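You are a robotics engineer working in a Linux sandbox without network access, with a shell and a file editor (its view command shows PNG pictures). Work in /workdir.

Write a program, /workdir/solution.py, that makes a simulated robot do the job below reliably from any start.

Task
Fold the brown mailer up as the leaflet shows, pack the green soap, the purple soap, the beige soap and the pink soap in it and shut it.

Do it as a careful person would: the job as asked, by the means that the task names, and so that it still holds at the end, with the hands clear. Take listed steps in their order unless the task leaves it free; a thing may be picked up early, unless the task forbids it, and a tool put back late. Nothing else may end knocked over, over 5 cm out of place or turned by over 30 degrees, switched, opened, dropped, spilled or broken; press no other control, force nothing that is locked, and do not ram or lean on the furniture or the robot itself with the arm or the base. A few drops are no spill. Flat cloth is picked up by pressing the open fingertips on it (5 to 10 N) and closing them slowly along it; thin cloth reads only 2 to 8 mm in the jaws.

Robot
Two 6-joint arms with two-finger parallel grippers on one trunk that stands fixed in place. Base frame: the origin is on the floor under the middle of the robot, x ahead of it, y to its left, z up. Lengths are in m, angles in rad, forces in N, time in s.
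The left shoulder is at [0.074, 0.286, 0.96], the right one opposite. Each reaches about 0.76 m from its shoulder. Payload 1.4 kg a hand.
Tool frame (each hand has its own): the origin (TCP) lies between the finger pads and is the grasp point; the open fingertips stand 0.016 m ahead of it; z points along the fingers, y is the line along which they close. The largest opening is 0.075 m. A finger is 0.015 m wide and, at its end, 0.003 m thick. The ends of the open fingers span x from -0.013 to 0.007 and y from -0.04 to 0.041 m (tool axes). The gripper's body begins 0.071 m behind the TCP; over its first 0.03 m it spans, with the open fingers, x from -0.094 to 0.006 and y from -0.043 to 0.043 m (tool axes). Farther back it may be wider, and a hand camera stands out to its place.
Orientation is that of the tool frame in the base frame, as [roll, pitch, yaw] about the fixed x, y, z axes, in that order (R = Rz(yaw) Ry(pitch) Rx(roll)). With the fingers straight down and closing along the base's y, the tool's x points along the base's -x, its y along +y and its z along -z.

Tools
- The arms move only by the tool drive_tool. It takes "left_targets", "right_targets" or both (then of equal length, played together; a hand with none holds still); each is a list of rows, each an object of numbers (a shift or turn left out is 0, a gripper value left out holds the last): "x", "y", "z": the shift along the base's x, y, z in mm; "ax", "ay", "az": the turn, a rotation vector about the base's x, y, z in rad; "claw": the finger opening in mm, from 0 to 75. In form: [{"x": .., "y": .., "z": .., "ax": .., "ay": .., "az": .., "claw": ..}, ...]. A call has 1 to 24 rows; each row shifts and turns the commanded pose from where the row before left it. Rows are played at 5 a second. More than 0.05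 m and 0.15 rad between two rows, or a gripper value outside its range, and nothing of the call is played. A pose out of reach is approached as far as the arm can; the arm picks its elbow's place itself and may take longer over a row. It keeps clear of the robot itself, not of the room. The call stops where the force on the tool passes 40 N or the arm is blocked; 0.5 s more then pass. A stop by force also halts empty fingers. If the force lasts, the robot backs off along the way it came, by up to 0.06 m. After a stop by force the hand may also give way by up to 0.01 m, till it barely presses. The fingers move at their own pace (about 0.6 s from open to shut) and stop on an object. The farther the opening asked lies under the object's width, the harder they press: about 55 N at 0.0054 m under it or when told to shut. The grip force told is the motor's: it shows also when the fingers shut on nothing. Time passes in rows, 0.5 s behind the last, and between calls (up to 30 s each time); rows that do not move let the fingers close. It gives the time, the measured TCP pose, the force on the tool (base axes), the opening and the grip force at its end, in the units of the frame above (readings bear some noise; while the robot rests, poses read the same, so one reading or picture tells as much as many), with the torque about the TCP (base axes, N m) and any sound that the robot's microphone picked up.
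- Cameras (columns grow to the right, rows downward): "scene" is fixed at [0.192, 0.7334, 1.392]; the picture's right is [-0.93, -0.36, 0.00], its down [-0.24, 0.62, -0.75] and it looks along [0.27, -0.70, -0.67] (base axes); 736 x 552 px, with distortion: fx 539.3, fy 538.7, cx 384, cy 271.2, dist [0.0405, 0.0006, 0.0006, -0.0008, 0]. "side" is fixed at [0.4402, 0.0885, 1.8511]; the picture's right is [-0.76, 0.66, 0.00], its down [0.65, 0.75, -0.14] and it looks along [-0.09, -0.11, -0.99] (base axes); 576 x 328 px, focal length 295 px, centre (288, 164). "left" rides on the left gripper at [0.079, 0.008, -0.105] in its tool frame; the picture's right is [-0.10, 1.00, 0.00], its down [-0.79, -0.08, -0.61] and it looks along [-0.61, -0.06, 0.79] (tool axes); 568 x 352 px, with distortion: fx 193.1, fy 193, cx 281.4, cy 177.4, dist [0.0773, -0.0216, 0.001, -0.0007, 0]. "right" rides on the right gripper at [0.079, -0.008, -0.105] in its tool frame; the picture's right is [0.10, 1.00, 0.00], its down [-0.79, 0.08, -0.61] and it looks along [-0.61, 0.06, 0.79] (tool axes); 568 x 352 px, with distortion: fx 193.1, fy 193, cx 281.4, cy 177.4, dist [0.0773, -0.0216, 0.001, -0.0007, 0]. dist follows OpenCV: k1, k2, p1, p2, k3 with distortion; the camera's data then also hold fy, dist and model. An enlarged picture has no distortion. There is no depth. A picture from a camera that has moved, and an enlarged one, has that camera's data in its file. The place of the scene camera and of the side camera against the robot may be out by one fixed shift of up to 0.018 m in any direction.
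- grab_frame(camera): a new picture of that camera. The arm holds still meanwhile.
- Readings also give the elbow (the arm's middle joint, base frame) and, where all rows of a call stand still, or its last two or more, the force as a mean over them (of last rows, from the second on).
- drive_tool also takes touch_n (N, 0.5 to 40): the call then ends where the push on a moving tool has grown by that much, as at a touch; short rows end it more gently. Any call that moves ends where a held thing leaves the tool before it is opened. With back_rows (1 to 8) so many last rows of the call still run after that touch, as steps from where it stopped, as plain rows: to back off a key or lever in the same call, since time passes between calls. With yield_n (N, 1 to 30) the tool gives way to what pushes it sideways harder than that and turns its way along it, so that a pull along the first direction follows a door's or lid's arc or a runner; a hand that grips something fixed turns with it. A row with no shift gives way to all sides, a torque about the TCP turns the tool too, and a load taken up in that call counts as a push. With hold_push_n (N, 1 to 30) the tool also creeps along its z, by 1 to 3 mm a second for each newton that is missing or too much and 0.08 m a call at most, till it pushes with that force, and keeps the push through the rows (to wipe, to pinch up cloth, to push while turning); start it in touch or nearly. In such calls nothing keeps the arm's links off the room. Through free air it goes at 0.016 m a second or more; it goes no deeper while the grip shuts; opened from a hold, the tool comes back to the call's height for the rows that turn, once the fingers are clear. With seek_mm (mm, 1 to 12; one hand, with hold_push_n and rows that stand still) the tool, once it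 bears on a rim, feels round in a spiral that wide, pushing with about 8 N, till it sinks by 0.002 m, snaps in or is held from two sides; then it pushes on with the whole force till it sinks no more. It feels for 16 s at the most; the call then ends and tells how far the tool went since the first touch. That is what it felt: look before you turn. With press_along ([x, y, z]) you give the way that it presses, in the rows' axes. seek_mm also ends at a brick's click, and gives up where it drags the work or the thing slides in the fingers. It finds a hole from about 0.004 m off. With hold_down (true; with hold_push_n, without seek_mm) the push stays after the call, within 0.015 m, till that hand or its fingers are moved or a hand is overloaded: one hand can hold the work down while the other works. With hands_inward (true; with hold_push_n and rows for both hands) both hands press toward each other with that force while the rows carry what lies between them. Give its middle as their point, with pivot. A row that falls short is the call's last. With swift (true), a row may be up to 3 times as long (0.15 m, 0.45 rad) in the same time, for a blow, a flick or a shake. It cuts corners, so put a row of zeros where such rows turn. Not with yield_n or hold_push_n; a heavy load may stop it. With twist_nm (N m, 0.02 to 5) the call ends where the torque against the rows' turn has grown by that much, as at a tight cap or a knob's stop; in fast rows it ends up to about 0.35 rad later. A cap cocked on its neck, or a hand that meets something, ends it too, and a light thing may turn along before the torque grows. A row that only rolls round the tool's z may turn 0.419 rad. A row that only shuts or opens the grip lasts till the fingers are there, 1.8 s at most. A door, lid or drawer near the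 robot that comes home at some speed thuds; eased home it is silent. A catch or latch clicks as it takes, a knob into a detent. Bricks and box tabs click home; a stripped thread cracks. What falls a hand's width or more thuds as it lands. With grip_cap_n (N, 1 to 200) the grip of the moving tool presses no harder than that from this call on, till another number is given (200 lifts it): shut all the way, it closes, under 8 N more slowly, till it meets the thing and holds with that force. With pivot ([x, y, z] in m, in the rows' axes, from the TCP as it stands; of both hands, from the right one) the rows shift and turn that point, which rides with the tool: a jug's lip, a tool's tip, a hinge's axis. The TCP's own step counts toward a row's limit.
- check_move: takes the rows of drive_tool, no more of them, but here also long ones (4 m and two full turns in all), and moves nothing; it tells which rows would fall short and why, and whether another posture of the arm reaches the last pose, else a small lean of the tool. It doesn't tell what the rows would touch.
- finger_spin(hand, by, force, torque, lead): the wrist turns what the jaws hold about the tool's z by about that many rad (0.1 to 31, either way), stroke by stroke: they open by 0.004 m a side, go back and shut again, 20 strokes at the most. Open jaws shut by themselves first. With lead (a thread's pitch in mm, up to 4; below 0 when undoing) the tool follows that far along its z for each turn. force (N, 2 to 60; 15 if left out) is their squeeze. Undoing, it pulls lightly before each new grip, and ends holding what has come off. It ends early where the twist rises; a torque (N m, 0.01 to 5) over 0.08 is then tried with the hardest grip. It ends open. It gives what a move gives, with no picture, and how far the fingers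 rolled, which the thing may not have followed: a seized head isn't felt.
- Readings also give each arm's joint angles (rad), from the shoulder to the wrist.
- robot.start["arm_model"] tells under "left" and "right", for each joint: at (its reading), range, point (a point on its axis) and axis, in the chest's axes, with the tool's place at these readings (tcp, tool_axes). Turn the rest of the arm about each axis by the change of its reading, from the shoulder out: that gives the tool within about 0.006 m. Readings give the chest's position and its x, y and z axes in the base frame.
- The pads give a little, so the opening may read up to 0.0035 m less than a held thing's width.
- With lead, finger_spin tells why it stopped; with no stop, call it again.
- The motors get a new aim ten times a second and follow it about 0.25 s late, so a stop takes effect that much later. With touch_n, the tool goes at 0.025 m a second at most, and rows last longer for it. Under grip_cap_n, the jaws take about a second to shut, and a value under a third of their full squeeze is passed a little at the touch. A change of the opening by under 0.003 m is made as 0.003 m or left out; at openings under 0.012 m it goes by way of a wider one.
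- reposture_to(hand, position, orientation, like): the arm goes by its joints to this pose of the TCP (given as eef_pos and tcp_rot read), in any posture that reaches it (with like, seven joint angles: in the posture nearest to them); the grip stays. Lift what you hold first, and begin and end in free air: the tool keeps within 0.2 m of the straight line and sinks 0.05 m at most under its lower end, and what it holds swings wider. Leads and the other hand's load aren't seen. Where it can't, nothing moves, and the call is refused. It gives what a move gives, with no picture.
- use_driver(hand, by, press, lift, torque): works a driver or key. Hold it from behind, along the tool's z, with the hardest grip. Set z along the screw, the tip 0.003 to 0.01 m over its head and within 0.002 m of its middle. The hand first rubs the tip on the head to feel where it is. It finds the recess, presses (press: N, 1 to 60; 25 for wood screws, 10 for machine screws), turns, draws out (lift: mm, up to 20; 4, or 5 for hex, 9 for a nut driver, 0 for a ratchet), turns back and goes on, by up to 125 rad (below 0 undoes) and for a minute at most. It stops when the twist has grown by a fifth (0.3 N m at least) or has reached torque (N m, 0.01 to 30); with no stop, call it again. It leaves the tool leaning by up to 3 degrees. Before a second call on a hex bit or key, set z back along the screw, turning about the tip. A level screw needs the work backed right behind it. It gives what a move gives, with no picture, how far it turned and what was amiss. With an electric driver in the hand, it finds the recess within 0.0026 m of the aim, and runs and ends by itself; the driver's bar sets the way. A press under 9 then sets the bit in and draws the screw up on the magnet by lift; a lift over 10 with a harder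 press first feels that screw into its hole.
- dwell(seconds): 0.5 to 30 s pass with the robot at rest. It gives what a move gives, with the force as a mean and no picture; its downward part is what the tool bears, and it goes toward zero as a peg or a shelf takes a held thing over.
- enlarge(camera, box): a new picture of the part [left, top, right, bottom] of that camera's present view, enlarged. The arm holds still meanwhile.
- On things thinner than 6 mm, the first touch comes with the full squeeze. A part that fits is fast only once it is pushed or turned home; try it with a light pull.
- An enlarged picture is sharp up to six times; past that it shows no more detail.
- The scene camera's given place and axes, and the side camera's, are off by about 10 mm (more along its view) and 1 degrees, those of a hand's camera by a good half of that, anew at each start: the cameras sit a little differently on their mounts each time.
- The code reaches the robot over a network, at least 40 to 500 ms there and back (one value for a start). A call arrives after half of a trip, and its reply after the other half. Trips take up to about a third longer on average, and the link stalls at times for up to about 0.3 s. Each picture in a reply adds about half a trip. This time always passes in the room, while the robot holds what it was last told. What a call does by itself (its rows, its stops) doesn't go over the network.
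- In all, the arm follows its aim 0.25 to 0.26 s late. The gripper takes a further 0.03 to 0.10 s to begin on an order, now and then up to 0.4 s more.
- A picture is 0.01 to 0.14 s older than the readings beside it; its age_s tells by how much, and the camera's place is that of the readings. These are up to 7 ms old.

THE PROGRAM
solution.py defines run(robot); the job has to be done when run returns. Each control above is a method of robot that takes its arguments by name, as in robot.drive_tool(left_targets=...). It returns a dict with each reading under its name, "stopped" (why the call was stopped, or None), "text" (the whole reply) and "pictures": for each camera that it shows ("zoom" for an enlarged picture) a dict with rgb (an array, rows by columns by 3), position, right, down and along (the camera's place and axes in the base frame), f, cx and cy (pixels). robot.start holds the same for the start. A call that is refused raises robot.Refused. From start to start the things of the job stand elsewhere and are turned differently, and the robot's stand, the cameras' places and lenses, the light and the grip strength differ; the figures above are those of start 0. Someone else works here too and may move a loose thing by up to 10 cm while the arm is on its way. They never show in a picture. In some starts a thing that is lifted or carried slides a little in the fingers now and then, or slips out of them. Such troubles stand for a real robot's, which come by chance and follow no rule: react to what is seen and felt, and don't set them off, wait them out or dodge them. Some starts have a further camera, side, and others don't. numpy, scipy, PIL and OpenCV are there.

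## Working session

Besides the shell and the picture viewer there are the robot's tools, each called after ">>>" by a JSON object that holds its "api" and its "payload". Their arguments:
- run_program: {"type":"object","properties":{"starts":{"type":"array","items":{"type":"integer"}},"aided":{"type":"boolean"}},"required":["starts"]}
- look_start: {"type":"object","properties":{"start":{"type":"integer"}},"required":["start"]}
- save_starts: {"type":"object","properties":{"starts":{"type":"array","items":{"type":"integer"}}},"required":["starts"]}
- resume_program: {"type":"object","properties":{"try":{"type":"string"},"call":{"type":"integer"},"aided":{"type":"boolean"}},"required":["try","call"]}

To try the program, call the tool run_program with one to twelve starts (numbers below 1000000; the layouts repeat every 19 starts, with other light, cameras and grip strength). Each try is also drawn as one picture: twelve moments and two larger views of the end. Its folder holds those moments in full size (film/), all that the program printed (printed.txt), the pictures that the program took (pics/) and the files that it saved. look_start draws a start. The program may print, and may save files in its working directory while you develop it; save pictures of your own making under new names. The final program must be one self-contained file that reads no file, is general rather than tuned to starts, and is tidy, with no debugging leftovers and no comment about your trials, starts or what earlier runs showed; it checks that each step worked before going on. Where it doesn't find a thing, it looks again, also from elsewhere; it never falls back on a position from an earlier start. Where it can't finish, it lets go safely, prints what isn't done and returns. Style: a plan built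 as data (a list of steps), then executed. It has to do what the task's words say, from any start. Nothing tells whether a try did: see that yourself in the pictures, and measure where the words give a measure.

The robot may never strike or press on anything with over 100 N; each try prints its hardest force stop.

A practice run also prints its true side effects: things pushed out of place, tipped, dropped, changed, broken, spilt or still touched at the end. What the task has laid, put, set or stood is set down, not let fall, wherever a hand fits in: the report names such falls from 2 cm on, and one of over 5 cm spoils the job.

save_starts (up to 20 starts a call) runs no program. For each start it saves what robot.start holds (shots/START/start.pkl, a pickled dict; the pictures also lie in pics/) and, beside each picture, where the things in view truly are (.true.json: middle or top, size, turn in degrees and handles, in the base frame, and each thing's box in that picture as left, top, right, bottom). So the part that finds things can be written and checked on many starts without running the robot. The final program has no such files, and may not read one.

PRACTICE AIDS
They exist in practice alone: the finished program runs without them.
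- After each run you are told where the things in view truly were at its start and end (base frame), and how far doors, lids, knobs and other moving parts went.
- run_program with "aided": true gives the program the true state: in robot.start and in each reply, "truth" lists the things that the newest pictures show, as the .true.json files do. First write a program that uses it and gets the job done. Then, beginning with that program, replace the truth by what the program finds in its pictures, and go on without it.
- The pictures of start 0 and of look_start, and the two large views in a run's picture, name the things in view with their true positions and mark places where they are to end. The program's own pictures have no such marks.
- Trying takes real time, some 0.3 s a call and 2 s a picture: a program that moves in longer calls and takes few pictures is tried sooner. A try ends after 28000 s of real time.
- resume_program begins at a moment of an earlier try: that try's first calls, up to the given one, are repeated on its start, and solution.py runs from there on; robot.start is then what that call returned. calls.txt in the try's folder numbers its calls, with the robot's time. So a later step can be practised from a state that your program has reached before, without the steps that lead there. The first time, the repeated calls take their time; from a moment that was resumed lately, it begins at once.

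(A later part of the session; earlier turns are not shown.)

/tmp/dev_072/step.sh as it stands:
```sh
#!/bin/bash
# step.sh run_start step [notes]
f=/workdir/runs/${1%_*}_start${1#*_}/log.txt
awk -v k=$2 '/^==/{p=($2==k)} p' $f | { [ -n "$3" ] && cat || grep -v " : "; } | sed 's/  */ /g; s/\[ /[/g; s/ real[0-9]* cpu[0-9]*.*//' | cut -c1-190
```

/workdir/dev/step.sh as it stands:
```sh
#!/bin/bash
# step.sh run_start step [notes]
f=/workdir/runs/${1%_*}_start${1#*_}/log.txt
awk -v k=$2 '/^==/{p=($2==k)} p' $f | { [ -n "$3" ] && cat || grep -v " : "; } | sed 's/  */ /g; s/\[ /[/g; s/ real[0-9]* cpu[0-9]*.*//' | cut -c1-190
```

```bash
cd /workdir; cat dev/arm.py; for a in "1 8" "10 8"; do set -- $a; echo "#### $a"; dev/step.sh 081_$1 $2 1 | head -60; done
```

```text
# ---------------------------------------------------------------- soft joints

STIFFNESS = np.array([80, 80, 80, 10, 10, 10.0])
FRICTION_LAG = np.array([7, 19, 18, 21, 15, 14]) * 1e-3
FLEX = np.array([0.2, 0.6, 0.6, 4.6, 2.7, 0.8]) * 1e-3
PLAY = np.array([3.1, 1.6, 1.1, 0.8, 1.5, 0.7]) * 1e-3
STAND, ZEROS, LEFTOVER, ERRORS = slice(0, 5), slice(5, 11), slice(11, 17), 17
ERROR_MEAN = np.r_[0, 0, 0, 0, -20, 0, 3, 5, -5, -4, -4, np.zeros(6)] * 1e-3
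ERROR_SPREAD = np.r_[8, 4, 4, 5, 8, 8, 12, 10, 50, 20, 40, 0.8, 0.8, 0.8, 5, 5, 5] * 1e-3
TOOL_SHIFT = frame(p=(-0.5 * MM, 0, -1.4 * MM))
MOST_LEAD = 20 * MM
ROW = ("x", "y", "z", "ax", "ay", "az", "claw")
MOUNTS = {"left": frame(rot([-0.495, -0.548, 1.601]), (0.079, 0.008, -0.1045)),
          "right": frame(rot([-0.533, -0.485, 1.415]), (0.079, -0.008, -0.1045))}


class Arm:
    """One arm: what it reads, what it was told, and where its hand truly is by the errors found so far."""

    def __init__(self, hand, reply):
        self.hand, self.errors, self.mount, self.card_tint = hand, ERROR_MEAN.copy(), MOUNTS[hand], None
        self.read(reply)
        self.told_mount = inv(self.reading) @ View(reply["pictures"][hand]).pose
        self.order, self.way, self.force = self.q, np.zeros(6), np.zeros(3)
        self.lag = {1: FRICTION_LAG.copy(), -1: FRICTION_LAG.copy()}
        self.claw, self.aim = self.opening, self.pose()
        self.lead = None        # while it is at work on something: how far it has to aim beyond where it is to be
        self.anchor = None      # while it holds the mailer: where its fingertips were at first
        self.load = None

    @property
    def holds(self):
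        return self.anchor is not None

    def read(self, reply):
        self.opening = reply[self.hand + "_gripper_width"]
        self.reads(frame(Rot.from_euler("xyz", reply[self.hand + "_tcp_rot"]).as_matrix(), reply[self.hand + "_eef_pos"]))

    def reads(self, pose):
        self.reading, self.q = pose, joints(self.hand, pose)

    def stand(self, errors):
        return shifted(about(SHOULDER[self.hand], [*errors[3:5], 0], 1), errors[:3])

    def placed(self, q, errors=None):
        """True hand poses for joint readings, without the give under load."""
        errors = self.errors if errors is None else errors
        return self.stand(errors) @ chain(self.hand, q + errors[ZEROS])[0] @ nudge(TOOL_SHIFT, errors[LEFTOVER])

    def solve(self, poses):
        nominal = inv(self.stand(self.errors)) @ poses @ inv(nudge(TOOL_SHIFT, self.errors[LEFTOVER]))
        return joints(self.hand, nominal) - self.errors[ZEROS]

    def give(self, q, order):
        load = weight(self.hand, q) - (order - q) * STIFFNESS
        return FLEX * load + PLAY * np.tanh(load / (STIFFNESS * 0.003))

    def pose(self):
        return self.placed(self.q + self.give(self.q, self.order))

    def lags(self, way):
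        return np.where(way > 0, self.lag[1], self.lag[-1]) * way

    def spring(self, q, force):
        return torques(self.hand, q, force) / STIFFNESS

    def strained(self, q, press):
        """The order that makes the hand bear down so hard at these joint angles."""
        return q + self.spring(q, -press * EZ)

    def orders(self, poses, forces):
        """Joint orders that lead through the poses with these pushes, ahead of the joints' friction."""
        held, out = self.q, []
        for goal, force in zip(self.solve(np.array(poses)), forces):
            spring = self.spring(goal, force)
            goal = goal - self.give(goal, goal + spring + self.lags(self.way))
            self.way = np.where(np.abs(goal - held) > 0.002, np.sign(goal - held), self.way)
            held = np.where((goal - held) * self.way > 0, goal, held)
            out.append(goal + spring + self.lags(self.way))
        self.aim, self.force = poses[-1], forces[-1]
        return out

    def correction(self):
        """An order that takes the hand the rest of the way to its aim."""
        goal = self.solve(self.aim) - self.give(self.q, self.order)
        short, spring = goal - self.q, self.spring(self.q, self.force)
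        spent = self.order - self.q - spring
        moving = np.abs(short) > 0.0012 * np.array([1, 1, 1, 1.5, 2, 4])
        self.way = np.where(moving, np.sign(short), self.way)
        lag = np.where(spent * self.way > 0.7 * FRICTION_LAG, spent, self.lags(self.way))
        return np.where(moving, goal + lag, self.q + 0.7 * spent) + spring

    def learn_lags(self, before):
        """Take the friction of the joints that have just moved through free air from how far they trail."""
        trail = np.clip((self.order - self.q) * self.way, 0.3 * FRICTION_LAG, 2.5 * FRICTION_LAG)
        for way, lag in self.lag.items():
            lag += np.where((self.way == way) & ((self.q - before) * way > 0.03), 0.5 * (trail - lag), 0)

    def miss(self):
        return apply(self.pose(), TIP) - apply(self.aim, TIP)

    def gave(self):
        """How far a holding hand has been pushed aside."""
        return (apply(self.reading, TIP) - self.anchor) * [1, 1, 0] if self.holds else np.zeros(3)

    def effort(self):
        """The push at the fingertips that the motors' effort stands for, friction included."""
        lever = self.spring(self.q, np.eye(3)).T
        return np.linalg.lstsq(lever / FRICTION_LAG[:, None], (self.order - self.q) / FRICTION_LAG, rcond=None)[0]


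def rows_for(arm, orders, claws):
    """The rows that take the arm through these orders, and the order toward which each one leads."""
    poses = chain(arm.hand, np.array([arm.order, *orders]))[0]
    steps = np.hstack([np.diff(poses[:, :3, 3], axis=0) / MM, rotvec(poses[1:, :3, :3] @ inv(poses[:-1])[:, :3, :3])])
    parts = 1 + np.maximum(norm(steps[:, :3]) / 49, norm(steps[:, 3:]) / 0.148).astype(int)
    toward = np.repeat(np.arange(len(orders)), parts)
    table = np.column_stack([steps / parts[:, None], np.divide(claws, MM)])
    return [dict(zip(ROW, row)) for row in table[toward].tolist()], toward


class Driver:
    """Moves the arms through the robot's tools."""

    def __init__(self, robot):
        self.robot, self.heard = robot, []
        self.arms = {hand: Arm(hand, robot.start) for hand in HANDS}

    def other(self, arm):
        return self.arms[OTHER[arm.hand]]

    def shoot(self, arm):
        view = View(self.call("grab_frame", camera=arm.hand)["pictures"][arm.hand])
        arm.reads(view.pose @ inv(arm.told_mount))
        return view

    def call(self, tool, **arguments):
        reply = getattr(self.robot, tool)(**arguments)
        self.heard += str(reply.get("heard", "")).replace(",", " ").split()
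        for arm in self.arms.values():
            if arm.hand + "_eef_pos" in reply:
                arm.read(reply)
        return reply

    def restart(self, stopped=None):
        """Make the arms' orders known again, where they stand; the hand that holds the mailer takes up its push again."""
        for arm in self.arms.values():
            here, order = arm.reading, arm.order
            self.call("reposture_to", hand=arm.hand, position=here[:3, 3].tolist(),
                      orientation=Rot.from_matrix(here[:3, :3]).as_euler("xyz").tolist())
            arm.order = joints(arm.hand, here)
            if arm.holds and arm is not stopped:
                self.call("drive_tool", **{arm.hand + "_targets": rows_for(arm, [order], [arm.claw])[0]})
                arm.order = order

    def play(self, arm, orders, claws, patience=2, **options):
        """Play a list of joint orders, each with its opening. Work on the card goes on after a harmless stop."""
        claws = np.clip(np.broadcast_to(claws, len(orders)), 0, 0.075)
        rows, toward = rows_for(arm, orders, claws)
        arm.order, arm.claw = orders[-1], claws[-1]
        for i in range(0, len(rows), 24):
            reply = self.call("drive_tool", **{arm.hand + "_targets": rows[i:i + 24]}, **options)
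            stop = reply["stopped"]
            if stop or "out of reach" in reply["text"]:
                self.restart(arm)
                if not patience or stop and (arm.lead is None or arm.load or "force" in stop):
                    arm.aim, arm.force = arm.pose(), np.zeros(3)
                    raise Trouble(stop or "the arm fell short")
                left = toward[i + int(row[1]) - 1:] if (row := re.search(r"row (\d+)", stop or "")) else toward[i + 24:]
                if len(left):
                    self.play(arm, orders[left[0]:], claws[left[0]:], patience - 1, **options)
                return

    def move(self, arm, poses, force=(0, 0, 0), pace=0.012, settle=0, within=MM, claws=None, **options):
        """Lead the hand through the poses, pace m a row, with its push and opening at the end or at each pose."""
        poses = [arm.aim] + list(np.reshape(poses, (-1, 4, 4)))
        forces = np.vstack([arm.force, np.broadcast_to(force, (len(poses) - 1, 3))])
        claws = np.r_[arm.claw, np.broadcast_to(arm.claw if claws is None else claws, len(poses) - 1)]
        rows = [max(norm(b[:3, 3] - a[:3, 3]) / pace, norm(rotvec(b[:3, :3] @ a[:3, :3].T)) / min(8 * pace, 0.13), 1e-3)
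                for a, b in zip(poses, poses[1:])]
        clock = np.r_[0, np.cumsum(np.max([rows, norm(np.diff(forces, axis=0)) / 8, np.abs(np.diff(claws)) / pace], 0))]
        at = np.interp(np.r_[np.linspace(0, clock[-1], int(clock[-1]) + 2)[1:], clock[-1]], clock, np.arange(len(poses)))
        legs = np.minimum(at.astype(int), len(poses) - 2)
        forces = forces[legs] + (at - legs)[:, None] * (forces[legs + 1] - forces[legs])
        orders = arm.orders([blend(poses[i], poses[i + 1], t - i) for i, t in zip(legs, at)], forces)
        self.play(arm, orders, np.interp(at, np.arange(len(poses)), claws), **options)
        self.settle(arm, settle, within)

    def settle(self, arm, times, within=MM):
        for _ in range(times):
            if norm(arm.miss()) > within and norm(arm.effort() - arm.force) < 14:
                self.play(arm, [arm.correction()] * 2, arm.claw)

    def strive(self, arm, poses, force, dip=0, **options):
        """Move against a load. What the hand then misses by is made up for in the next move: sideways, and down by up to dip."""
        poses = shifted(np.reshape(poses, (-1, 4, 4)), self.other(arm).gave())
        self.move(arm, shifted(poses, arm.lead), force, pace=0.008, **options)
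        miss = apply(arm.pose(), TIP) - apply(poses[-1], TIP)
        self.note(arm, f'miss{self.tracker.box()[:3, :3].T @ miss / MM} lead{self.tracker.box()[:3, :3].T @ arm.lead / MM}')
        arm.lead = np.clip(arm.lead - 0.6 * miss, (-MOST_LEAD, -MOST_LEAD, -dip), (MOST_LEAD, MOST_LEAD, 0))
        return miss

    def set_claw(self, arm, opening, **options):
        self.play(arm, [arm.order] * 3, opening, **options)
#### 1 8
== 8 s12 c409 t719
 c409 bend at[382 114 -101] r s3.1 z[-4 0 -9] x[-6 -7 3] | hold l s2.9 z[1 1 -10] x[-10 0 -1]
 c412 look l 0.90 d1.6
 c418 look r 0.88 d2.7
 c428 . set miss[-1.9 0.7 -3.4] tip[189. -45.6 12.1] w0.0 g40 F[-1 0 3] row=0(10) rwtT=0(7) riw=0(6) M(385,119,0,-100,0)
 c429 : miss[4.2 3.6 -1.8] lead[0. 0. 0.]
 c430 : miss[-3.8 3.6 3.5] lead[-2.5 -2.2 0. ]
 c431 : miss[-0.2 -2.5 -3.1] lead[-0.2 -4.3 -2.1]
 c432 : miss[-2.6 -2.5 2.4] lead[-0.1 -2.8 -0.2]
 c433 : miss[2.4 -2.6 -2.9] lead[1.4 -1.3 -1.7]
 c434 : miss[-3.5 0.4 2.5] lead[-0. 0.3 0. ]
 c435 : miss[0.3 0.2 -0.7] lead[2.1 0. -1.5]
 c436 : miss[-2.5 0.8 3.3] lead[1.9 -0.1 -1.1]
 c437 : miss[1.3 0.1 -1.4] lead[3.4 -0.6 -3. ]
 c438 : miss[-2.7 -0.2 1.3] lead[2.7 -0.6 -2.2]
 c439 : miss[-0.8 -0.4 0.1] lead[4.3 -0.5 -3. ]
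 c440 . bent holder[-5. 3.1 -0. ] tip[92.8 -48.8 54.4] w0.0 g39 F[-1 0 -2] row=51(18) rwtT=0(107) riw=0(15)
 c442 : miss[-0.7 -0. 5.1] lead[4.8 -0.3 -3. ]
 c443 : miss[-2.8 -0.4 0.9] lead[5.2 -0.3 -6.1]
 c444 : miss[-6.1 0.6 8.4] lead[6.9 0. -6.7]
 c445 : miss[-16.6 -0.2 14. ] lead[10.5 -0.4 -11.7]
 c454 survey 0.83 d0.2 riw=0(7)
 c457 survey 0.88 d5.7 row=21
== 8 s13 c457 t809
 c457 bend at[378 118 -100] r s2.9 z[-7 0 -7] x[0 -10 0] | hold l s3.1 z[1 1 -10] x[10 0 1]
 c459 look l 0.80 d0.9
 c466 look r 0.71 d0.2 row=20(5) rwtT=0(63)
 c470 . set miss[0.2 0.1 0.6] tip[179.5 -9.3 17.8] w0.0 g36 F[-4 1 -3]
 c471 : miss[-3.4 4. 2. ] lead[0. 0. 0.]
 c472 : miss[-0.1 -1.4 -0.8] lead[2. -2.4 -1.2]
 c473 : miss[-1.7 2.7 2.5] lead[2.1 -1.5 -0.7]
 c474 : miss[-1. 1. 2.8] lead[3.1 -3.2 -2.2]
 c475 : miss[0.5 -1. 1.4] lead[3.7 -3.8 -3.9]
 c476 : miss[0.1 -0.7 2.7] lead[3.4 -3.2 -4.7]
 c477 : miss[-1.2 -0.6 1.3] lead[3.4 -2.8 -6.3]
 c478 : miss[-0.8 0.1 1. ] lead[4.1 -2.4 -7.1]
 c479 : miss[0.4 0.3 -0.9] lead[4.6 -2.4 -7.7]
 c480 : miss[-0.8 -0.6 -1.4] lead[4.4 -2.6 -7.2]
 c481 : miss[-0.7 -0.8 -1.2] lead[4.8 -2.2 -6.3]
 c482 . bent holder[-0.1 -0. -0. ] tip[91. -9.8 53.8] w0.0 g37 F[-1 0 -2] row=51(7)
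 c484 : miss[2.4 -2. -4.2] lead[5.3 -1.7 -5.6]
 c485 : miss[-0.5 1.8 0.8] lead[3.9 -0.5 -3.1]
 c486 : miss[1.1 -0.4 -2.1] lead[4.2 -1.6 -3.6]
 c487 : miss[2.3 -1.3 -1.9] lead[3.5 -1.4 -2.4]
folding the right outer wall: no free way for the right hand
folding the right outer wall: no free way for the right hand
folding the right outer wall: no free way for the right hand
folding the right outer wall: no free way for the right hand
== 8 s14 c496 end
#### 10 8
== 8 s11 c391 t676
 c391 bend at[392 135 -103] r s3.1 z[-6 0 -8] x[0 -10 0] | hold l s3.1 z[1 1 -10] x[10 0 1]
 c393 look l 0.92 d0.9
 c400 look r 0.87 d3.6 M(397,135,0,-103,0)
 c410 . set miss[1.9 -3.2 -2.2] tip[184.8 -6.9 14.2] w0.0 g40 F[-3 0 1] row=0(5) rwtT=-1(5) riw=0(4) M(391,146,0,-101,0)
 c411 : miss[16. 9.1 -9. ] lead[0. 0. 0.]
 c412 : miss[24.3 8.3 -17.3] lead[-9.6 -5.4 0. ]
 c413 : miss[35.5 7. -29.5] lead[-18.5 -9.1 0. ]
 c414 : miss[46.3 6.7 -35.6] lead[-18.6 -8.6 0. ]
 c415 : miss[51. 6.1 -38.9] lead[-19. -6.6 0. ]
 c416 : miss[69.2 7.1 -48.4] lead[-19.7 -3.6 0. ]
 c417 : miss[69.7 9.6 -50.1] lead[-20.7 1.2 0. ]
 c418 : miss[84.8 10.6 -52.9] lead[-21.5 4.6 0. ]
 c419 : miss[91.5 10.4 -53.5] lead[-22.6 9.3 0. ]
 c420 : miss[98.1 10.6 -54.2] lead[-23.8 15.1 0. ]
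 c421 : miss[92.5 13. -53.9] lead[-23.9 15.2 0. ]
 c422 . bent holder[-4.8 28.7 -0. ] tip[162.2 -6.5 -0. ] w0.0 g40 F[-22 -3 -2] fw=85(90) row=51(0) rwtT=-1(2) riw=0(1) M(392,171,1,-99,1)
 c424 : miss[87.7 15.6 -51.8] lead[-23.9 15.2 0. ]
 c425 : miss[78.7 16.7 -52.4] lead[-23.9 15.2 0. ]
 c426 : miss[65.3 17.5 -49.1] lead[-23.9 15.2 0. ]
 c427 : miss[49.3 17.7 -42.4] lead[-23.5 13.5 0. ]
folding the right outer wall: no free way for the right hand
folding the right outer wall: no free way for the right hand
folding the right outer wall: no free way for the right hand
folding the right outer wall: no free way for the right hand
folding the right outer wall: no free way for the right hand
== 8 s12 c437 end
```

```bash
cd /workdir; cat dev/pics.py dev/moved.py; sed -n 450,500p runs/081_start1/calls.txt | cut -c1-170; ls runs/081_start1 runs/081_start1/film | head -70
```

```text
import sys,os; sys.path.insert(0,'/workdir/dev')
from lib import *
ims=[]
for c in map(int,sys.argv[2:]):
    d=pickle.load(open(glob.glob(f'/workdir/runs/{sys.argv[1]}*/c{c:04d}_*.pkl')[0],'rb')); im=cv2.imdecode(d['rgb'],1); cv2.putText(im,str(c),(4,14),0,0.5,(255,255,0)); ims.append(im)
montage(ims,cols=int(os.environ.get('C',3)))
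import sys,glob,pickle,numpy as np
for d in sorted(glob.glob(f'/workdir/runs/{sys.argv[1]}*')):
    last={}; o=''
    for f in sorted(glob.glob(d+'/c*.pkl')):
        for t in pickle.load(open(f,'rb'))['truth'] or []:
            n=t['name']
            if 'mailer' in n or 'cloth' in n or 'centre' not in t: continue
            if 'soap' in n and 'tray' not in n and len(sys.argv)<3: continue
            p=np.r_[np.array(t['centre'][:2])*1e3,t.get('yaw',0)]
            if n in last and np.abs(p-last[n][0]).max()>3: o+=f" {n.split()[-1] if 'tray' in n else n.split()[0]} c{last[n][1]}-{int(f.split('/')[-1][1:5])}:{np.round(p-last[n][0]).astype(int)}"; last[n]=[p,0]
            last.setdefault(n,[p,0])[1]=int(f.split('/')[-1][1:5])
    print(d.split('/')[-1],o)
450 790.2 s drive_tool
451 792.9 s drive_tool
452 806.1 s drive_tool
453 806.2 s grab_frame
454 806.5 s grab_frame
455 808.7 s drive_tool
456 808.9 s grab_frame
457 809.1 s grab_frame
458 814.1 s drive_tool
459 814.2 s grab_frame
460 815.4 s drive_tool
461 816.5 s drive_tool
462 818.5 s drive_tool
463 820.0 s drive_tool
464 821.2 s drive_tool
465 824.2 s drive_tool
466 824.4 s grab_frame
467 825.6 s drive_tool
468 826.6 s drive_tool
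469 828.5 s drive_tool
470 828.6 s grab_frame
471 830.1 s drive_tool
472 831.4 s drive_tool
473 832.6 s drive_tool
474 833.9 s drive_tool
475 835.1 s drive_tool
476 836.4 s drive_tool
477 837.4 s drive_tool
478 838.5 s drive_tool
479 839.5 s drive_tool
480 840.6 s drive_tool
481 841.6 s drive_tool
482 841.8 s grab_frame
483 850.5 s dwell
484 851.7 s drive_tool
485 853.0 s drive_tool
486 854.2 s drive_tool
487 855.5 s drive_tool
488 857.1 s drive_tool
489 858.4 s drive_tool
490 859.6 s drive_tool
491 861.4 s drive_tool
492 864.7 s drive_tool
493 880.9 s drive_tool
494 905.5 s drive_tool
495 930.9 s drive_tool
496 954.4 s drive_tool
497 966.2 s drive_tool
498 970.0 s drive_tool
runs/081_start1:
c0005_left.pkl
c0007_left.pkl
c0009_left.pkl
c0012_right.pkl
c0014_right.pkl
c0016_right.pkl
c0019_left.pkl
c0020_right.pkl
c0022_left.pkl
c0025_left.pkl
c0026_right.pkl
c0028_left.pkl
c0038_left.pkl
c0043_left.pkl
c0044_right.pkl
c0047_left.pkl
c0057_left.pkl
c0062_left.pkl
c0063_right.pkl
c0066_left.pkl
c0075_left.pkl
c0080_left.pkl
c0081_right.pkl
c0083_left.pkl
c0089_right.pkl
c0095_right.pkl
c0107_right.pkl
c0119_left.pkl
c0120_right.pkl
c0123_left.pkl
c0134_left.pkl
c0141_left.pkl
c0142_right.pkl
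c0145_left.pkl
c0155_left.pkl
c0160_left.pkl
c0161_right.pkl
c0163_left.pkl
c0170_right.pkl
c0178_right.pkl
c0191_right.pkl
c0203_left.pkl
c0204_right.pkl
c0207_left.pkl
c0216_left.pkl
c0221_left.pkl
c0222_right.pkl
c0224_right.pkl
c0231_left.pkl
c0239_left.pkl
c0252_left.pkl
c0264_left.pkl
c0265_right.pkl
c0268_right.pkl
c0275_left.pkl
c0287_left.pkl
c0296_left.pkl
c0308_left.pkl
c0322_left.pkl
c0323_right.pkl
c0326_left.pkl
c0335_right.pkl
c0339_right.pkl
c0352_right.pkl
c0366_left.pkl
c0367_right.pkl
c0370_right.pkl
c0377_left.pkl
c0383_left.pkl
```

```bash
cd /workdir; cat dev/body.py; cat dev/debug.py; cat dev/fake.py
```

```text
# ---------------------------------------------------------------- the room that an arm takes up

GRID_START, GRID_END, CELL = np.array([-140, 0, -250]), np.array([160, 120, 62]), 2
PAD_Z, PAD_THICKNESS = np.array([-48, -12, 19]), np.array([22.5, 7.45, 1.97])
BALL = np.array([[x, y, z] for x in (-1, 0, 1) for y in (-1, 0, 1) for z in (-1, 0, 1) if x or y or z], float)
LINK_RADII = np.repeat([72, 57], [6, 3]) * MM


class Shape:
    """The hand at one opening (mm), as a grid of distances and as points on its skin."""

    def __init__(self, opening):
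        x, y, z = np.ogrid[tuple(slice(a, b, CELL) for a, b in zip(GRID_START, GRID_END))]
        half, deep = opening / 2, (x >= -94) & (x <= 6)
        solid = ((x <= 6) & (x >= -5 - 0.92 * (16 - z)) & (z <= 16) & (z >= -56) & (y >= half - 1)
                 & (y <= half + np.interp(z, PAD_Z, PAD_THICKNESS)))
        solid |= deep & (z >= -80) & (z <= -48) & (y <= half + 33)
        solid |= deep & (z >= -94) & (z <= -70) & (y <= 44)
        solid |= (np.hypot(x + 44, y) <= 30) & (z <= -90) & (z >= -200)
        solid |= (x >= -94) & (x <= 80) & (np.hypot(y, z + 116) <= 18)
        solid |= np.hypot(np.hypot(x - 87, y - 6), z + 120) <= 26
        gap = np.minimum(ndimage.distance_transform_edt(~solid) * CELL, 40) * MM
        wanted = np.clip(np.hypot(np.hypot(x, y - half), z - 16), 20, 80) * 0.1 * MM
        self.gap, self.share = gap.astype(np.float16), (gap / wanted).astype(np.float16)
        self.share[gap >= 40 * MM] = 5
        cells = np.argwhere(solid & ~ndimage.binary_erosion(solid))
        skin = (cells * CELL + GRID_START) * MM
        skin = np.vstack([skin, skin * [1, -1, 1]])
        self.skin = thinned(skin, 10 * MM)
        self.hull = thinned(skin[ConvexHull(skin).vertices], 4 * MM)
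        self.hull_wanted = wanted[tuple(self.cells(self.hull).T)]
        self.behind_tips = self.hull[:, 2] < 0

    @staticmethod
    def cells(points):
        p = points * np.float32(1 / MM / CELL)
        p[..., 1] = np.abs(p[..., 1])
        return np.clip(p + np.float32(0.5 - GRID_START / CELL), 0, (GRID_END - GRID_START) // CELL - 1).astype(np.int16)


@functools.cache
def shape_at(opening):
    return Shape(opening)


def shape(opening):
    return shape_at(4 * round(opening / MM / 4))


def thinned(points, cell):
    return points[np.unique(np.round(points / cell), axis=0, return_index=True)[1]]


def link_balls(hand, q):
    """The middles of balls that cover the arm from its elbow to its wrist."""
    _, p, ways = chain(hand, q)
    elbow, wrist, last = p[..., 2, :], p[..., 3, :], p[..., 4, :]
    along = [elbow + t * (wrist - elbow) for t in np.linspace(0, 1, 6)]
    motor = [wrist + t * (last - wrist) + ahead * ways[..., 4, :] for t, ahead in ((0.3, 0.04), (0.8, 0.06), (1, 0))]
    return np.stack(along + motor, -2)


def trunk_gap(p):
    bar = np.hypot(np.maximum(p[..., 0] - 0.15, 0), np.maximum(p[..., 2] - 0.855, 0))
    column = np.hypot(p[..., 0] - 0.06, np.abs(p[..., 1]) - 0.3) - 0.065
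    return np.minimum(np.minimum(bar, column), p[..., 0] - 0.06)


def clearance(arm, poses, opening, cloud, working=True, floor=TABLE):
    """How clear the arm is of the cloud, the table and the trunk at each pose: in m or, for a working hand,
    as a multiple of a margin that dwindles toward the fingertips."""
    hand = shape(opening)
    grid, wanted, margin = (hand.share, hand.hull_wanted, 8 * MM) if working else (hand.gap, 1, 1)
    hull = apply(poses, hand.hull)
    height = np.where(hand.behind_tips | (not working), hull[..., 2] - floor, 1)
    least = (np.minimum(height, trunk_gap(hull)) / wanted).min(1)
    balls = link_balls(arm.hand, arm.solve(poses))
    links = np.hstack([cKDTree(cloud).query(balls, distance_upper_bound=0.1)[0] - LINK_RADII, trunk_gap(balls[:, -3:]) - 0.038])
    least = np.minimum(least, links.min(1) / margin)
    for i in range(0, len(poses), 64):
        some = poses[i:i + 64]
        middle = some[:, :3, 3].mean(0)
        near = cloud[norm(cloud - middle) < 0.27 + norm(some[:, :3, 3] - middle).max()]
        cells = hand.cells(apply(inv(some).astype(np.float32), near))
        least[i:i + 64] = np.minimum(least[i:i + 64], grid[cells[..., 0], cells[..., 1], cells[..., 2]].min(1, initial=5))
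    return least


def arm_cloud(arm, poses, openings):
    """Points on the arm's skin at these poses."""
    balls = link_balls(arm.hand, arm.solve(poses))[..., None, :] + LINK_RADII[:, None, None] * unit(BALL)
    hands = [apply(pose, shape(opening).skin) for pose, opening in zip(poses, np.broadcast_to(openings, len(poses)))]
    return thinned(np.vstack([*hands, balls.reshape(-1, 3)]), 10 * MM)


def route(arm, goal, opening, things, other):
    """Poses that take the hand to the goal through free air, found on ever denser, lazily checked road maps."""
    def between(a, b):
        return np.linspace(a, b, 2 + int(norm((a - b) * reach) / 0.012))

    def free(qs):
        """Whether each posture is clear; near the way's ends, not much less clear than those will do."""
        allowed = (0.8 * at_ends - MM + 0.08 * norm((qs[:, None] - ends) * reach)).min(1)
        return gaps(qs) >= np.minimum(allowed, margin)

    def gaps(qs):
        at = arm.placed(qs)
        return np.minimum(clearance(arm, at, opening, things, False), 0.7 * clearance(arm, at, opening, other, False, 0))

    def scattered(count):
        shares = np.clip(random.uniform(-1, 2, (count, 1)) + random.normal(0, 0.2, (count, 6)), 0, 1)
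        far = random.uniform(0.1, 1.5, (count, 1))
        poses = arm.placed(ends[0] + shares * (ends[1] - ends[0]) + random.normal(0, 0.12, (count, 6)) * far * (0, 0, 0, 1, 1, 1))
        qs = arm.solve(shifted(poses, far * (random.normal(0, 0.06, (count, 3)) + 0.07 * EZ - 0.03 * poses[:, :3, 2])))
        qs = qs[leeway(qs) > 0.05]
        return qs[free(qs)]

    reach, random = np.array([0.45, 0.45, 0.4, 0.26, 0.19, 0.11]), np.random.default_rng(0)
    nodes = ends = np.array([arm.solve(arm.aim), arm.solve(goal)])
    at_ends = gaps(ends)
    for count, longest, margin in ((200, 9, 0.022), (500, 0.35, 0.02), (900, 0.24, 0.016), (1500, 0.18, 0.012)):
        nodes = np.vstack([nodes, scattered(count)])
        tree = cKDTree(nodes * reach)
        cost = tree.sparse_distance_matrix(tree, longest, output_type="coo_matrix").tocsr()
        cost.data += 0.03
        clear = {}
        for _ in range(count // 3):
            far, came = dijkstra(cost, indices=1, return_predecessors=True)
            if far[0] > 50:
                break
            way = [0]
            while way[-1] != 1:
                way.append(came[way[-1]])
            for a, b in zip(way, way[1:]):
                if (a, b) not in clear:
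                    clear[a, b] = clear[b, a] = free(between(nodes[a], nodes[b])).all()
                if not clear[a, b]:
                    cost[a, b] = cost[b, a] = 100
            if all(clear[leg] for leg in zip(way, way[1:])):
                return list(arm.placed(np.vstack([between(nodes[a], nodes[b])[1:] for a, b in zip(way, way[1:])])))
    raise Trouble(f"no free way for the {arm.hand} hand")


# ================================================================ DEV ONLY
import pickle, base64, zlib, time, traceback, copy, builtins
from PIL import Image
np.set_printoptions(suppress=True, linewidth=200, precision=1)
class DBG: first = 0; fresh = {}; calls = 0; truth = {}; time = 0; folds = {}; place = None; cams = {}; grip = {}; probes = 1; notes = 0; states = 0; brief = ''; step = 0; stop = 99
LOG = open('log.txt', 'w', buffering=1)
def print(*a): builtins.print(*a, file=LOG)
def short(n): return ''.join(w[0] for w in n.split()) + {'wall top': 'T', 'wing': 'g', 'lid': 'id'}.get(n.split(' ', 1)[-1], '')
_call = Driver.call
def call(self, tool, **kw):
    r = _call(self, tool, **kw); DBG.calls += 1; DBG.time = r.get('time', DBG.time)
    for t in r.get('truth') or []:
        DBG.truth[t['name']] = t
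    if tool != 'grab_frame': DBG.fresh = {}
    DBG.fresh.update({t['name'][13:].replace('lid wing', 'wing'): t['now'] for t in r.get('truth') or [] if 'now' in t})
    for k, v in r.items():
        if tool != 'check_move' and ((k == 'stopped' and v) or any(w in k for w in ('reach', 'sound', 'hear', 'short', 'micro'))): print(f'   !! c{DBG.calls} {k[:11]}: {str(v)[:110]}')
    DBG.reply = r; DBG.grip.update({h: r[h + '_grasp_force'] for h in HANDS if h + '_grasp_force' in r})
    if r.get('stopped'): print('   ', [(h[0], apply(a.pose(), TIP) / MM, r[h + '_ft_force']) for h, a in self.arms.items()])
    for h, a in self.arms.items():
        if tool == 'drive_tool' and h + '_targets' in kw and norm(r[h + '_ft_force']) > 30: print(f'   ! c{DBG.calls} {h} ft', r[h + '_ft_force'], 'mine', a.effort())
    return r
Driver.call = call
def snapshot(b):
    t = b.tracker
    return copy.deepcopy(dict(arms={h: dict(a.__dict__, load=a.load and tuple(a.load)) for h, a in b.arms.items()}, tracker={k: v for k, v in t.__dict__.items() if k != 'arms'}))
def restore(b, s):
    for h, a in b.arms.items():
        a.card_tint = a.load = a.lead = a.anchor = None; a.__dict__.update({k: v for k, v in copy.deepcopy(s['arms'][h]).items() if k != 'holds'})
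        if a.load: a.load = Load(*a.load)
    b.tracker.locked = np.zeros(17, bool); b.tracker.rivals = []; b.tracker.__dict__.update(copy.deepcopy(s['tracker'])); b.tracker.adopt(b.tracker.state)
_shoot = Bench.shoot
def shoot(self, arm):
    v = _shoot(self, arm); r = DBG.reply
    pickle.dump(dict(pic={k: x for k, x in r['pictures'][arm.hand].items() if k != 'rgb'}, rgb=cv2.imencode('.png', r['pictures'][arm.hand]['rgb'])[1], hand=arm.hand, state=snapshot(self), truth=r.get('truth'), r={k: x for k, x in r.items() if k not in ('pictures', 'truth')}), open(f'c{DBG.calls:04d}_{arm.hand}.pkl', 'wb'))
    return v
Bench.shoot = shoot
def folds_text(b):
    o = ''
    for i, n in enumerate(BLANK.names):
        a, t = b.tracker.folds[i] / DEG, DBG.fresh.get(n)
        if (abs(a - DBG.folds.get(n, (0, 0))[0]) > 2.5 or (t is not None and abs(t - DBG.folds.get(n, (0, 0))[1]) > 2.5)):
            o += f' {short(n)}={a:.0f}' + (f'({t:.0f})' if t is not None else ''); DBG.folds[n] = (a, t if t is not None else a)
    m = DBG.truth.get('brown mailer')
    p = (round(m['centre'][0] * 1e3), round(m['centre'][1] * 1e3), round(m['centre'][2] * 1e3) - 741, round(m['yaw']), m['tilt']) if m else tuple(np.round(b.tracker.place * [1e3, 1e3, 1 / DEG]).astype(int).tolist())
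    if DBG.place is None or np.abs(np.subtract(p, DBG.place)).max() > 2:
        o += ' M' + str(p).replace(' ', ''); DBG.place = p
    return o
_update = Tracker.update
def update(self, sights, creases=None, least=0.7):
    arm = sights[-1].arm
    if creases is not None: pickle.dump(creases, open(f'g{DBG.calls:04d}.pkl', 'wb'))
    p0 = apply(inv(self.box()) @ arm.pose(), TIP); q = _update(self, sights, creases, least); p1 = apply(inv(self.box()) @ arm.pose(), TIP)
    print(f'  c{DBG.calls} ' + ('survey' if creases is not None else f'look {arm.hand[0]}') + f' {self.share:.2f} d{norm(p1 - p0) / MM:.1f}' + folds_text(DBG.bench))
    return q
Tracker.update = update
def describe(b, c):
    R = b.tracker.box()[:3, :3].T @ c.poses()[0][:3, :3]
    return f'{c.arm.hand[0]} s{c.score:.1f} z{np.round(R[:, 2] * 10).astype(int)} x{np.round(R[:, 0] * 10).astype(int)}'
_do = Bench.do
def do(self, way):
    name = (way.job.strokes[0].course if 'side_job' in way.job.perform.__qualname__ else way.job.perform).__qualname__.split('.')[1]; DBG.brief += name[0]
    print(f'  c{DBG.calls} {name} at{np.round(self.tracker.place * [1e3, 1e3, 1 / DEG]).astype(int)}', describe(self, way.work), '| hold ' + describe(self, way.hold) if way.hold else '')
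    return _do(self, way)
Bench.do = do
def probe(b, arm, tag=''):
    if DBG.probes: b.shoot(arm)
    T = inv(b.tracker.box()) @ arm.pose()
    print(f'  c{DBG.calls} . {tag} tip{apply(T, TIP) / MM} w{arm.opening / MM:.1f} g{DBG.grip.get(arm.hand, 0):.0f} F{np.round(b.tracker.box()[:3, :3].T @ arm.effort()).astype(int)}' + folds_text(b))
Bench.probe = probe
def note(b, arm, tag):
    if DBG.notes: print(f'  c{DBG.calls} : {tag}')
Bench.note = note
def zoom(b, tag, cam='scene', half=0.16, p=None):
    if cam not in DBG.cams: DBG.cams[cam] = b.call('grab_frame', camera=cam)['pictures'][cam]
    c = DBG.cams[cam]; d = (b.tracker.box()[:3, 3] + [0, 0, 0.05] if p is None else p) - c['position']; z = d @ c['along']
    u = c['cx'] + c['f'] * d @ c['right'] / z; v = c['cy'] + c['f'] * d @ c['down'] / z; H, W = c['rgb'].shape[:2]; h = half * c['f'] / z; w = h * W / H
    r = b.call('enlarge', camera=cam, box=[int(max(0, u - w)), int(max(0, v - h)), int(min(W, u + w)), int(min(H, v + h))])
    Image.fromarray(r['pictures']['zoom']['rgb']).save(f'z{DBG.calls:04d}_{tag}.png'); print(f'  c{DBG.calls} zoom {tag}' + folds_text(b))
def save_state(b, k):
    s = snapshot(b)
    s['bench'] = {n: v for n, v in b.__dict__.items() if n not in ('robot', 'arms', 'tracker')}
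    s['calls'] = DBG.calls; s['step'] = k
    pickle.dump(s, open(f'state{DBG.states:02d}.pkl', 'wb')); DBG.states += 1
def run(robot):
    t0 = time.time(); first = 0
    if STATES:
        def off(st):
            arms = pickle.loads(zlib.decompress(base64.b64decode(st)))['arms']
            return min([norm((a['reading'] @ a['told_mount'])[:3, 3] - robot.start['pictures'][h]['position']) for h, a in arms.items() if h in robot.start.get('pictures', {})] + [norm(a['reading'][:3, 3] - robot.start[h + '_eef_pos']) for h, a in arms.items() if h + '_eef_pos' in robot.start])
        STATE = min(STATES.values(), key=off)
        b = Packer.__new__(Packer); b.robot = robot; b.heard = []; b.arms = {h: Arm.__new__(Arm) for h in HANDS}; b.tracker = Tracker.__new__(Tracker); b.tracker.arms = b.arms
        b.squeezed = None; b.swung = set(); b.tried = {h: [] for h in HANDS}; b.fixed, b.tray, b.soaps, b.packed, b.clicks, b.edge = NOTHING, None, dict.fromkeys(SOAP_TINTS), set(), dict.fromkeys(SIDES, 0), 0.2
        s = pickle.loads(zlib.decompress(base64.b64decode(STATE))); restore(b, s); b.__dict__.update(s['bench']); first = DBG.first or s['step']; DBG.calls = s['calls']
    else: b = Packer(robot)
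    DBG.bench = b; ok = True
    for t in robot.start.get('truth') or []: DBG.truth[t['name']] = t
    try:
        for k, step in list(enumerate(PLAN))[first:DBG.stop]:
            def act(b):
                print(f'== {k} s{DBG.states} c{DBG.calls} t{DBG.time:.0f} real{time.time() - t0:.0f} cpu{time.process_time():.0f}', step.what); save_state(b, k)
                try: step.act(b)
                except Exception: DBG.brief += '!'; raise
            DBG.brief += f' {k}'
            ok = carry_out(b, step._replace(act=act))
            if not ok: break
        print(f'== {k + bool(ok)} s{DBG.states} c{DBG.calls} end'); save_state(b, k + bool(ok))
        if DBG.stop == 99: b.retire()
    except Exception:
        ok = False; print(traceback.format_exc()); DBG.brief += ' CRASH ' + traceback.format_exc().splitlines()[-1][:100]
    builtins.print('OK' if ok else 'FAIL', f't{DBG.time:.0f} real{time.time() - t0:.0f}', DBG.brief)
# offline dry run: perfect arms, folds follow the first guess
import sys,os,time; sys.path.insert(0,'/workdir/dev'); os.environ.setdefault('MODS','kin cam blank body arm track table bench skills place pack plan')
from lib import *
import copy,json,traceback
np.set_printoptions(precision=1)
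def truth(s):
    t={}
    for f in glob.glob(f'/workdir/shots/{s}/**/*.true.json',recursive=True): t.update({x['name']:x for x in json.load(open(f))['things']})
    return t
class R:
    class Refused(Exception): pass
class Fake(Packer):
    quiet=False; robot=R; log=''
    def play(self,arm,orders,claws,**o):
        arm.order=orders[-1]; arm.claw=float(np.clip(np.ravel(claws)[-1],0,0.075)); arm.opening=max(arm.claw,0.0017)+0.007*(o.get('grip_cap_n')==SOAP_GRIP or bool(arm.load))+0.004*(abs(arm.claw-0.003)<1e-6)
        q=arm.solve(arm.aim); arm.q=q-arm.give(q,arm.order); arm.reading=chain(arm.hand,arm.q)[0]
        self.rows=getattr(self,'rows',0)+len(orders)+5; self.heard=['click']*2
    def call(self,*a,**k): return {}
    def probe(self,*a): pass
    note=probe
    def look(self,arm): return self.sight(arm)
    def sight(self,arm):
        class S: hidden=np.zeros(1)
        return S
    def note_soaps(self,sight,name):
        if self.soaps[name] is None:
            for n in SOAP_TINTS: self.soaps[n]=frame(rot(EZ*self.true[n]['yaw']*DEG),self.true[n]['centre'])
        if np.all(np.abs(apply(inv(self.tracker.box()),self.soaps[name][:3,3])[:2])<(0.055,0.04)): self.packed.add(name)
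    def expect(self,folds,creases,slid=0):
        folds=folds.copy(); wings=[]
        for c in creases:
            if c in [LID] and self.tracker.folds[c]+0.1<folds[c]<80*DEG: folds[c]*=1.15
            if c==BACK and self.tracker.folds[c]+0.1<folds[c]<60*DEG: folds[c]-=5*DEG
        super().expect(folds,creases,slid)
    def do(self,way):
        c=way.work; nm=way.job.perform.__qualname__.split('.')[1]; self.log+=nm[0].upper() if c.arm.hand=='left' else nm[0]
        super().do(way)
        if 'carry' in way.job.perform.__qualname__: self.log+='(%d,%d,%d)'%tuple(np.round(self.tracker.place*[100,100,1/DEG]))
        if self.tracker.folds[FRONT]>70*DEG: self.tracker.folds[FRONT]=max(self.tracker.folds[FRONT],85*DEG)
import lib; lib.fit_soap=lambda sight,name,pose,spread:(pose,1)
def fake(run,step,start=None):
    s=pickle.load(open(sorted(glob.glob(f'/workdir/runs/{run}'+('*' if start is None else f'_start{start}')))[0]+f'/state{step:02d}.pkl','rb'))
    b=Fake.__new__(Fake); b.heard=[]; b.arms={h:Arm.__new__(Arm) for h in HANDS}; b.tracker=Tracker.__new__(Tracker); b.tracker.arms=b.arms
    for h,a in b.arms.items():
        a.load=a.lead=a.anchor=None; a.__dict__.update({k:v for k,v in s['arms'][h].items() if k!='holds'})
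        if a.load: a.load=Load(*a.load)
    b.tracker.locked=np.zeros(17,bool); b.tracker.rivals=[]; b.tracker.update=lambda *a: True; b.tracker.__dict__.update(s['tracker']); b.tracker.adopt(b.tracker.state)
    b.squeezed=None; b.swung=set(); b.tried={h:[] for h in HANDS}; b.fixed,b.tray,b.soaps,b.packed,b.clicks,b.edge=NOTHING,None,dict.fromkeys(SOAP_TINTS),set(),dict.fromkeys(SIDES,0),0.2; b.__dict__.update(s['bench'])
    b.true=truth((start if start is not None else 11)%19); return b
def layout(s):
    b=fake('055',6); t=b.true=truth(s); m=t['brown mailer']; b.tracker.locked[:]=False; b.tracker.folds[:]=0; b.tracker.place[:]=*m['centre'][:2],m['yaw']*DEG
    so=[t[n] for n in SOAP_TINTS]; mid=np.mean([s['centre'] for s in so],0); yaw=np.angle(np.mean([np.exp(1j*s['yaw']*DEG) for s in so]))
    b.tray=(np.abs((MAP-mid)@rot(EZ*yaw))[...,:2]<(0.088,0.083)).all(-1); c=b.mailer_cloud(); b.edge=c[:,0].min()
    leaf=pickle.load(open('/workdir/dev/leaflets.pkl','rb'))[s]
    b.fixed=np.vstack([leaf,rim_of(b.tray)+0.008*EZ])
    for h,a in b.arms.items(): a.aim=frame(axes(-EZ,-EX),(0.4,0.2*SIDE_OF[h],1.0)); b.play(a,[a.solve(a.aim)],0.07)
    return b
def once(act):
    def f(b):
        if b.stuck: raise Trouble('again')
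        try: act(b)
        except OutOfReach: b.stuck=1; raise
    return f
Fake.stuck=0
def dry(b,first=1,last=99):
    import io,contextlib
    for k,step in list(enumerate(PLAN))[first:last]:
        b.log=''; t0=time.time(); o=io.StringIO()
        with contextlib.redirect_stdout(o): ok=carry_out(b,step._replace(act=once(step.act)))
        tr=set(l.split(': ')[-1] for l in o.getvalue().splitlines() if 'slid' not in l)
        print(f'{k}'+b.log+(f' ({time.time()-t0:.0f}s)' if time.time()-t0>20 else '')+(f' !{tr}' if tr else ''),end=' ',flush=True)
        if not ok: print('FAILED',step.what,b.tracker.place*[100,100,1/DEG]); return False
    print('ok'); return True
def why(b,strokes,other=None):
    for st in strokes:
        poses,merit=st.course(st.turns); poses=np.array(poses); ok=np.nonzero(merit>-5)[0]
        if len(ok)>600: ok=ok[np.argsort(-merit[ok])[:600]]
        poses=poses[:,ok]; o=f'{getattr(st.about,"point",getattr(st.about,"tips",np.zeros(3)))[:2]/MM} n{len(ok)}'
        for arm in b.arms.values():
            free=leeway(arm.solve(poses)).min(0)>0.07
            tr=np.min([trunk_gap(apply(chain(arm.hand,arm.strained(arm.solve(p),st.press*(k>0)))[0],shape(o).hull)).min(1) for k,(p,o) in enumerate(zip(poses,st.openings))],0)>TRUNK_ROOM
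            cl=np.array([clearance(arm,at,op,np.vstack([sc,b.things]+([] if other is None else [other]))) for at,op,sc in zip(poses,st.openings,st.scenes)])
            m=free&tr
            o+=f' | {arm.hand[0]} reach{free.sum()} +trunk{m.sum()} clear{(cl.min(0)>=1).sum()} best{cl.min(0).max():.1f} both{(m&(cl.min(0)>=1)).sum()}'+(f' {cl[:,m][:,cl[:,m].min(0).argmax()]}' if m.any() else '')
        print(o)
```

```bash
cd /workdir; cat dev/lib.py; python3 dev/pics.py 081_start10 400 410 422; cp /tmp/m.png /tmp/m1.png 2>/dev/null; ls /tmp/*.png | head
```

```text
import sys,glob,pickle,numpy as np,cv2,os
from PIL import Image
from scipy.optimize import least_squares
from scipy import ndimage
np.set_printoptions(suppress=True,linewidth=200,precision=2)
for _f in os.environ.get('MODS','kin cam').split(): exec(compile(open(f'/workdir/dev/{_f}.py').read(),f'/workdir/dev/{_f}.py','exec'))
rad,deg=np.radians,np.degrees
def load(f):
    d=pickle.load(open(f[:-4]+'.pkl','rb')); d['pic']['rgb']=np.array(Image.open(f[:-4]+'.png').convert('RGB')); d['name']=f; return d
def reading(r,h): return frame(Rot.from_euler('xyz',r[h+'_tcp_rot']).as_matrix(),r[h+'_eef_pos'])
def montage(ims,out='/tmp/m.png',cols=3):
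    h=max(i.shape[0] for i in ims); w=max(i.shape[1] for i in ims); W=np.zeros((h*((len(ims)+cols-1)//cols),w*cols,3),np.uint8)
    for k,i in enumerate(ims): W[k//cols*h:k//cols*h+i.shape[0],k%cols*w:k%cols*w+i.shape[1]]=np.clip(i,0,255)
    Image.fromarray(W).save(out)
def shot(f):
    d=pickle.load(open(f,'rb')); d['pic']['rgb']=cv2.imdecode(d['rgb'],1); return d
/tmp/m.png
/tmp/m0.png
/tmp/m1.png
/tmp/n.png
```

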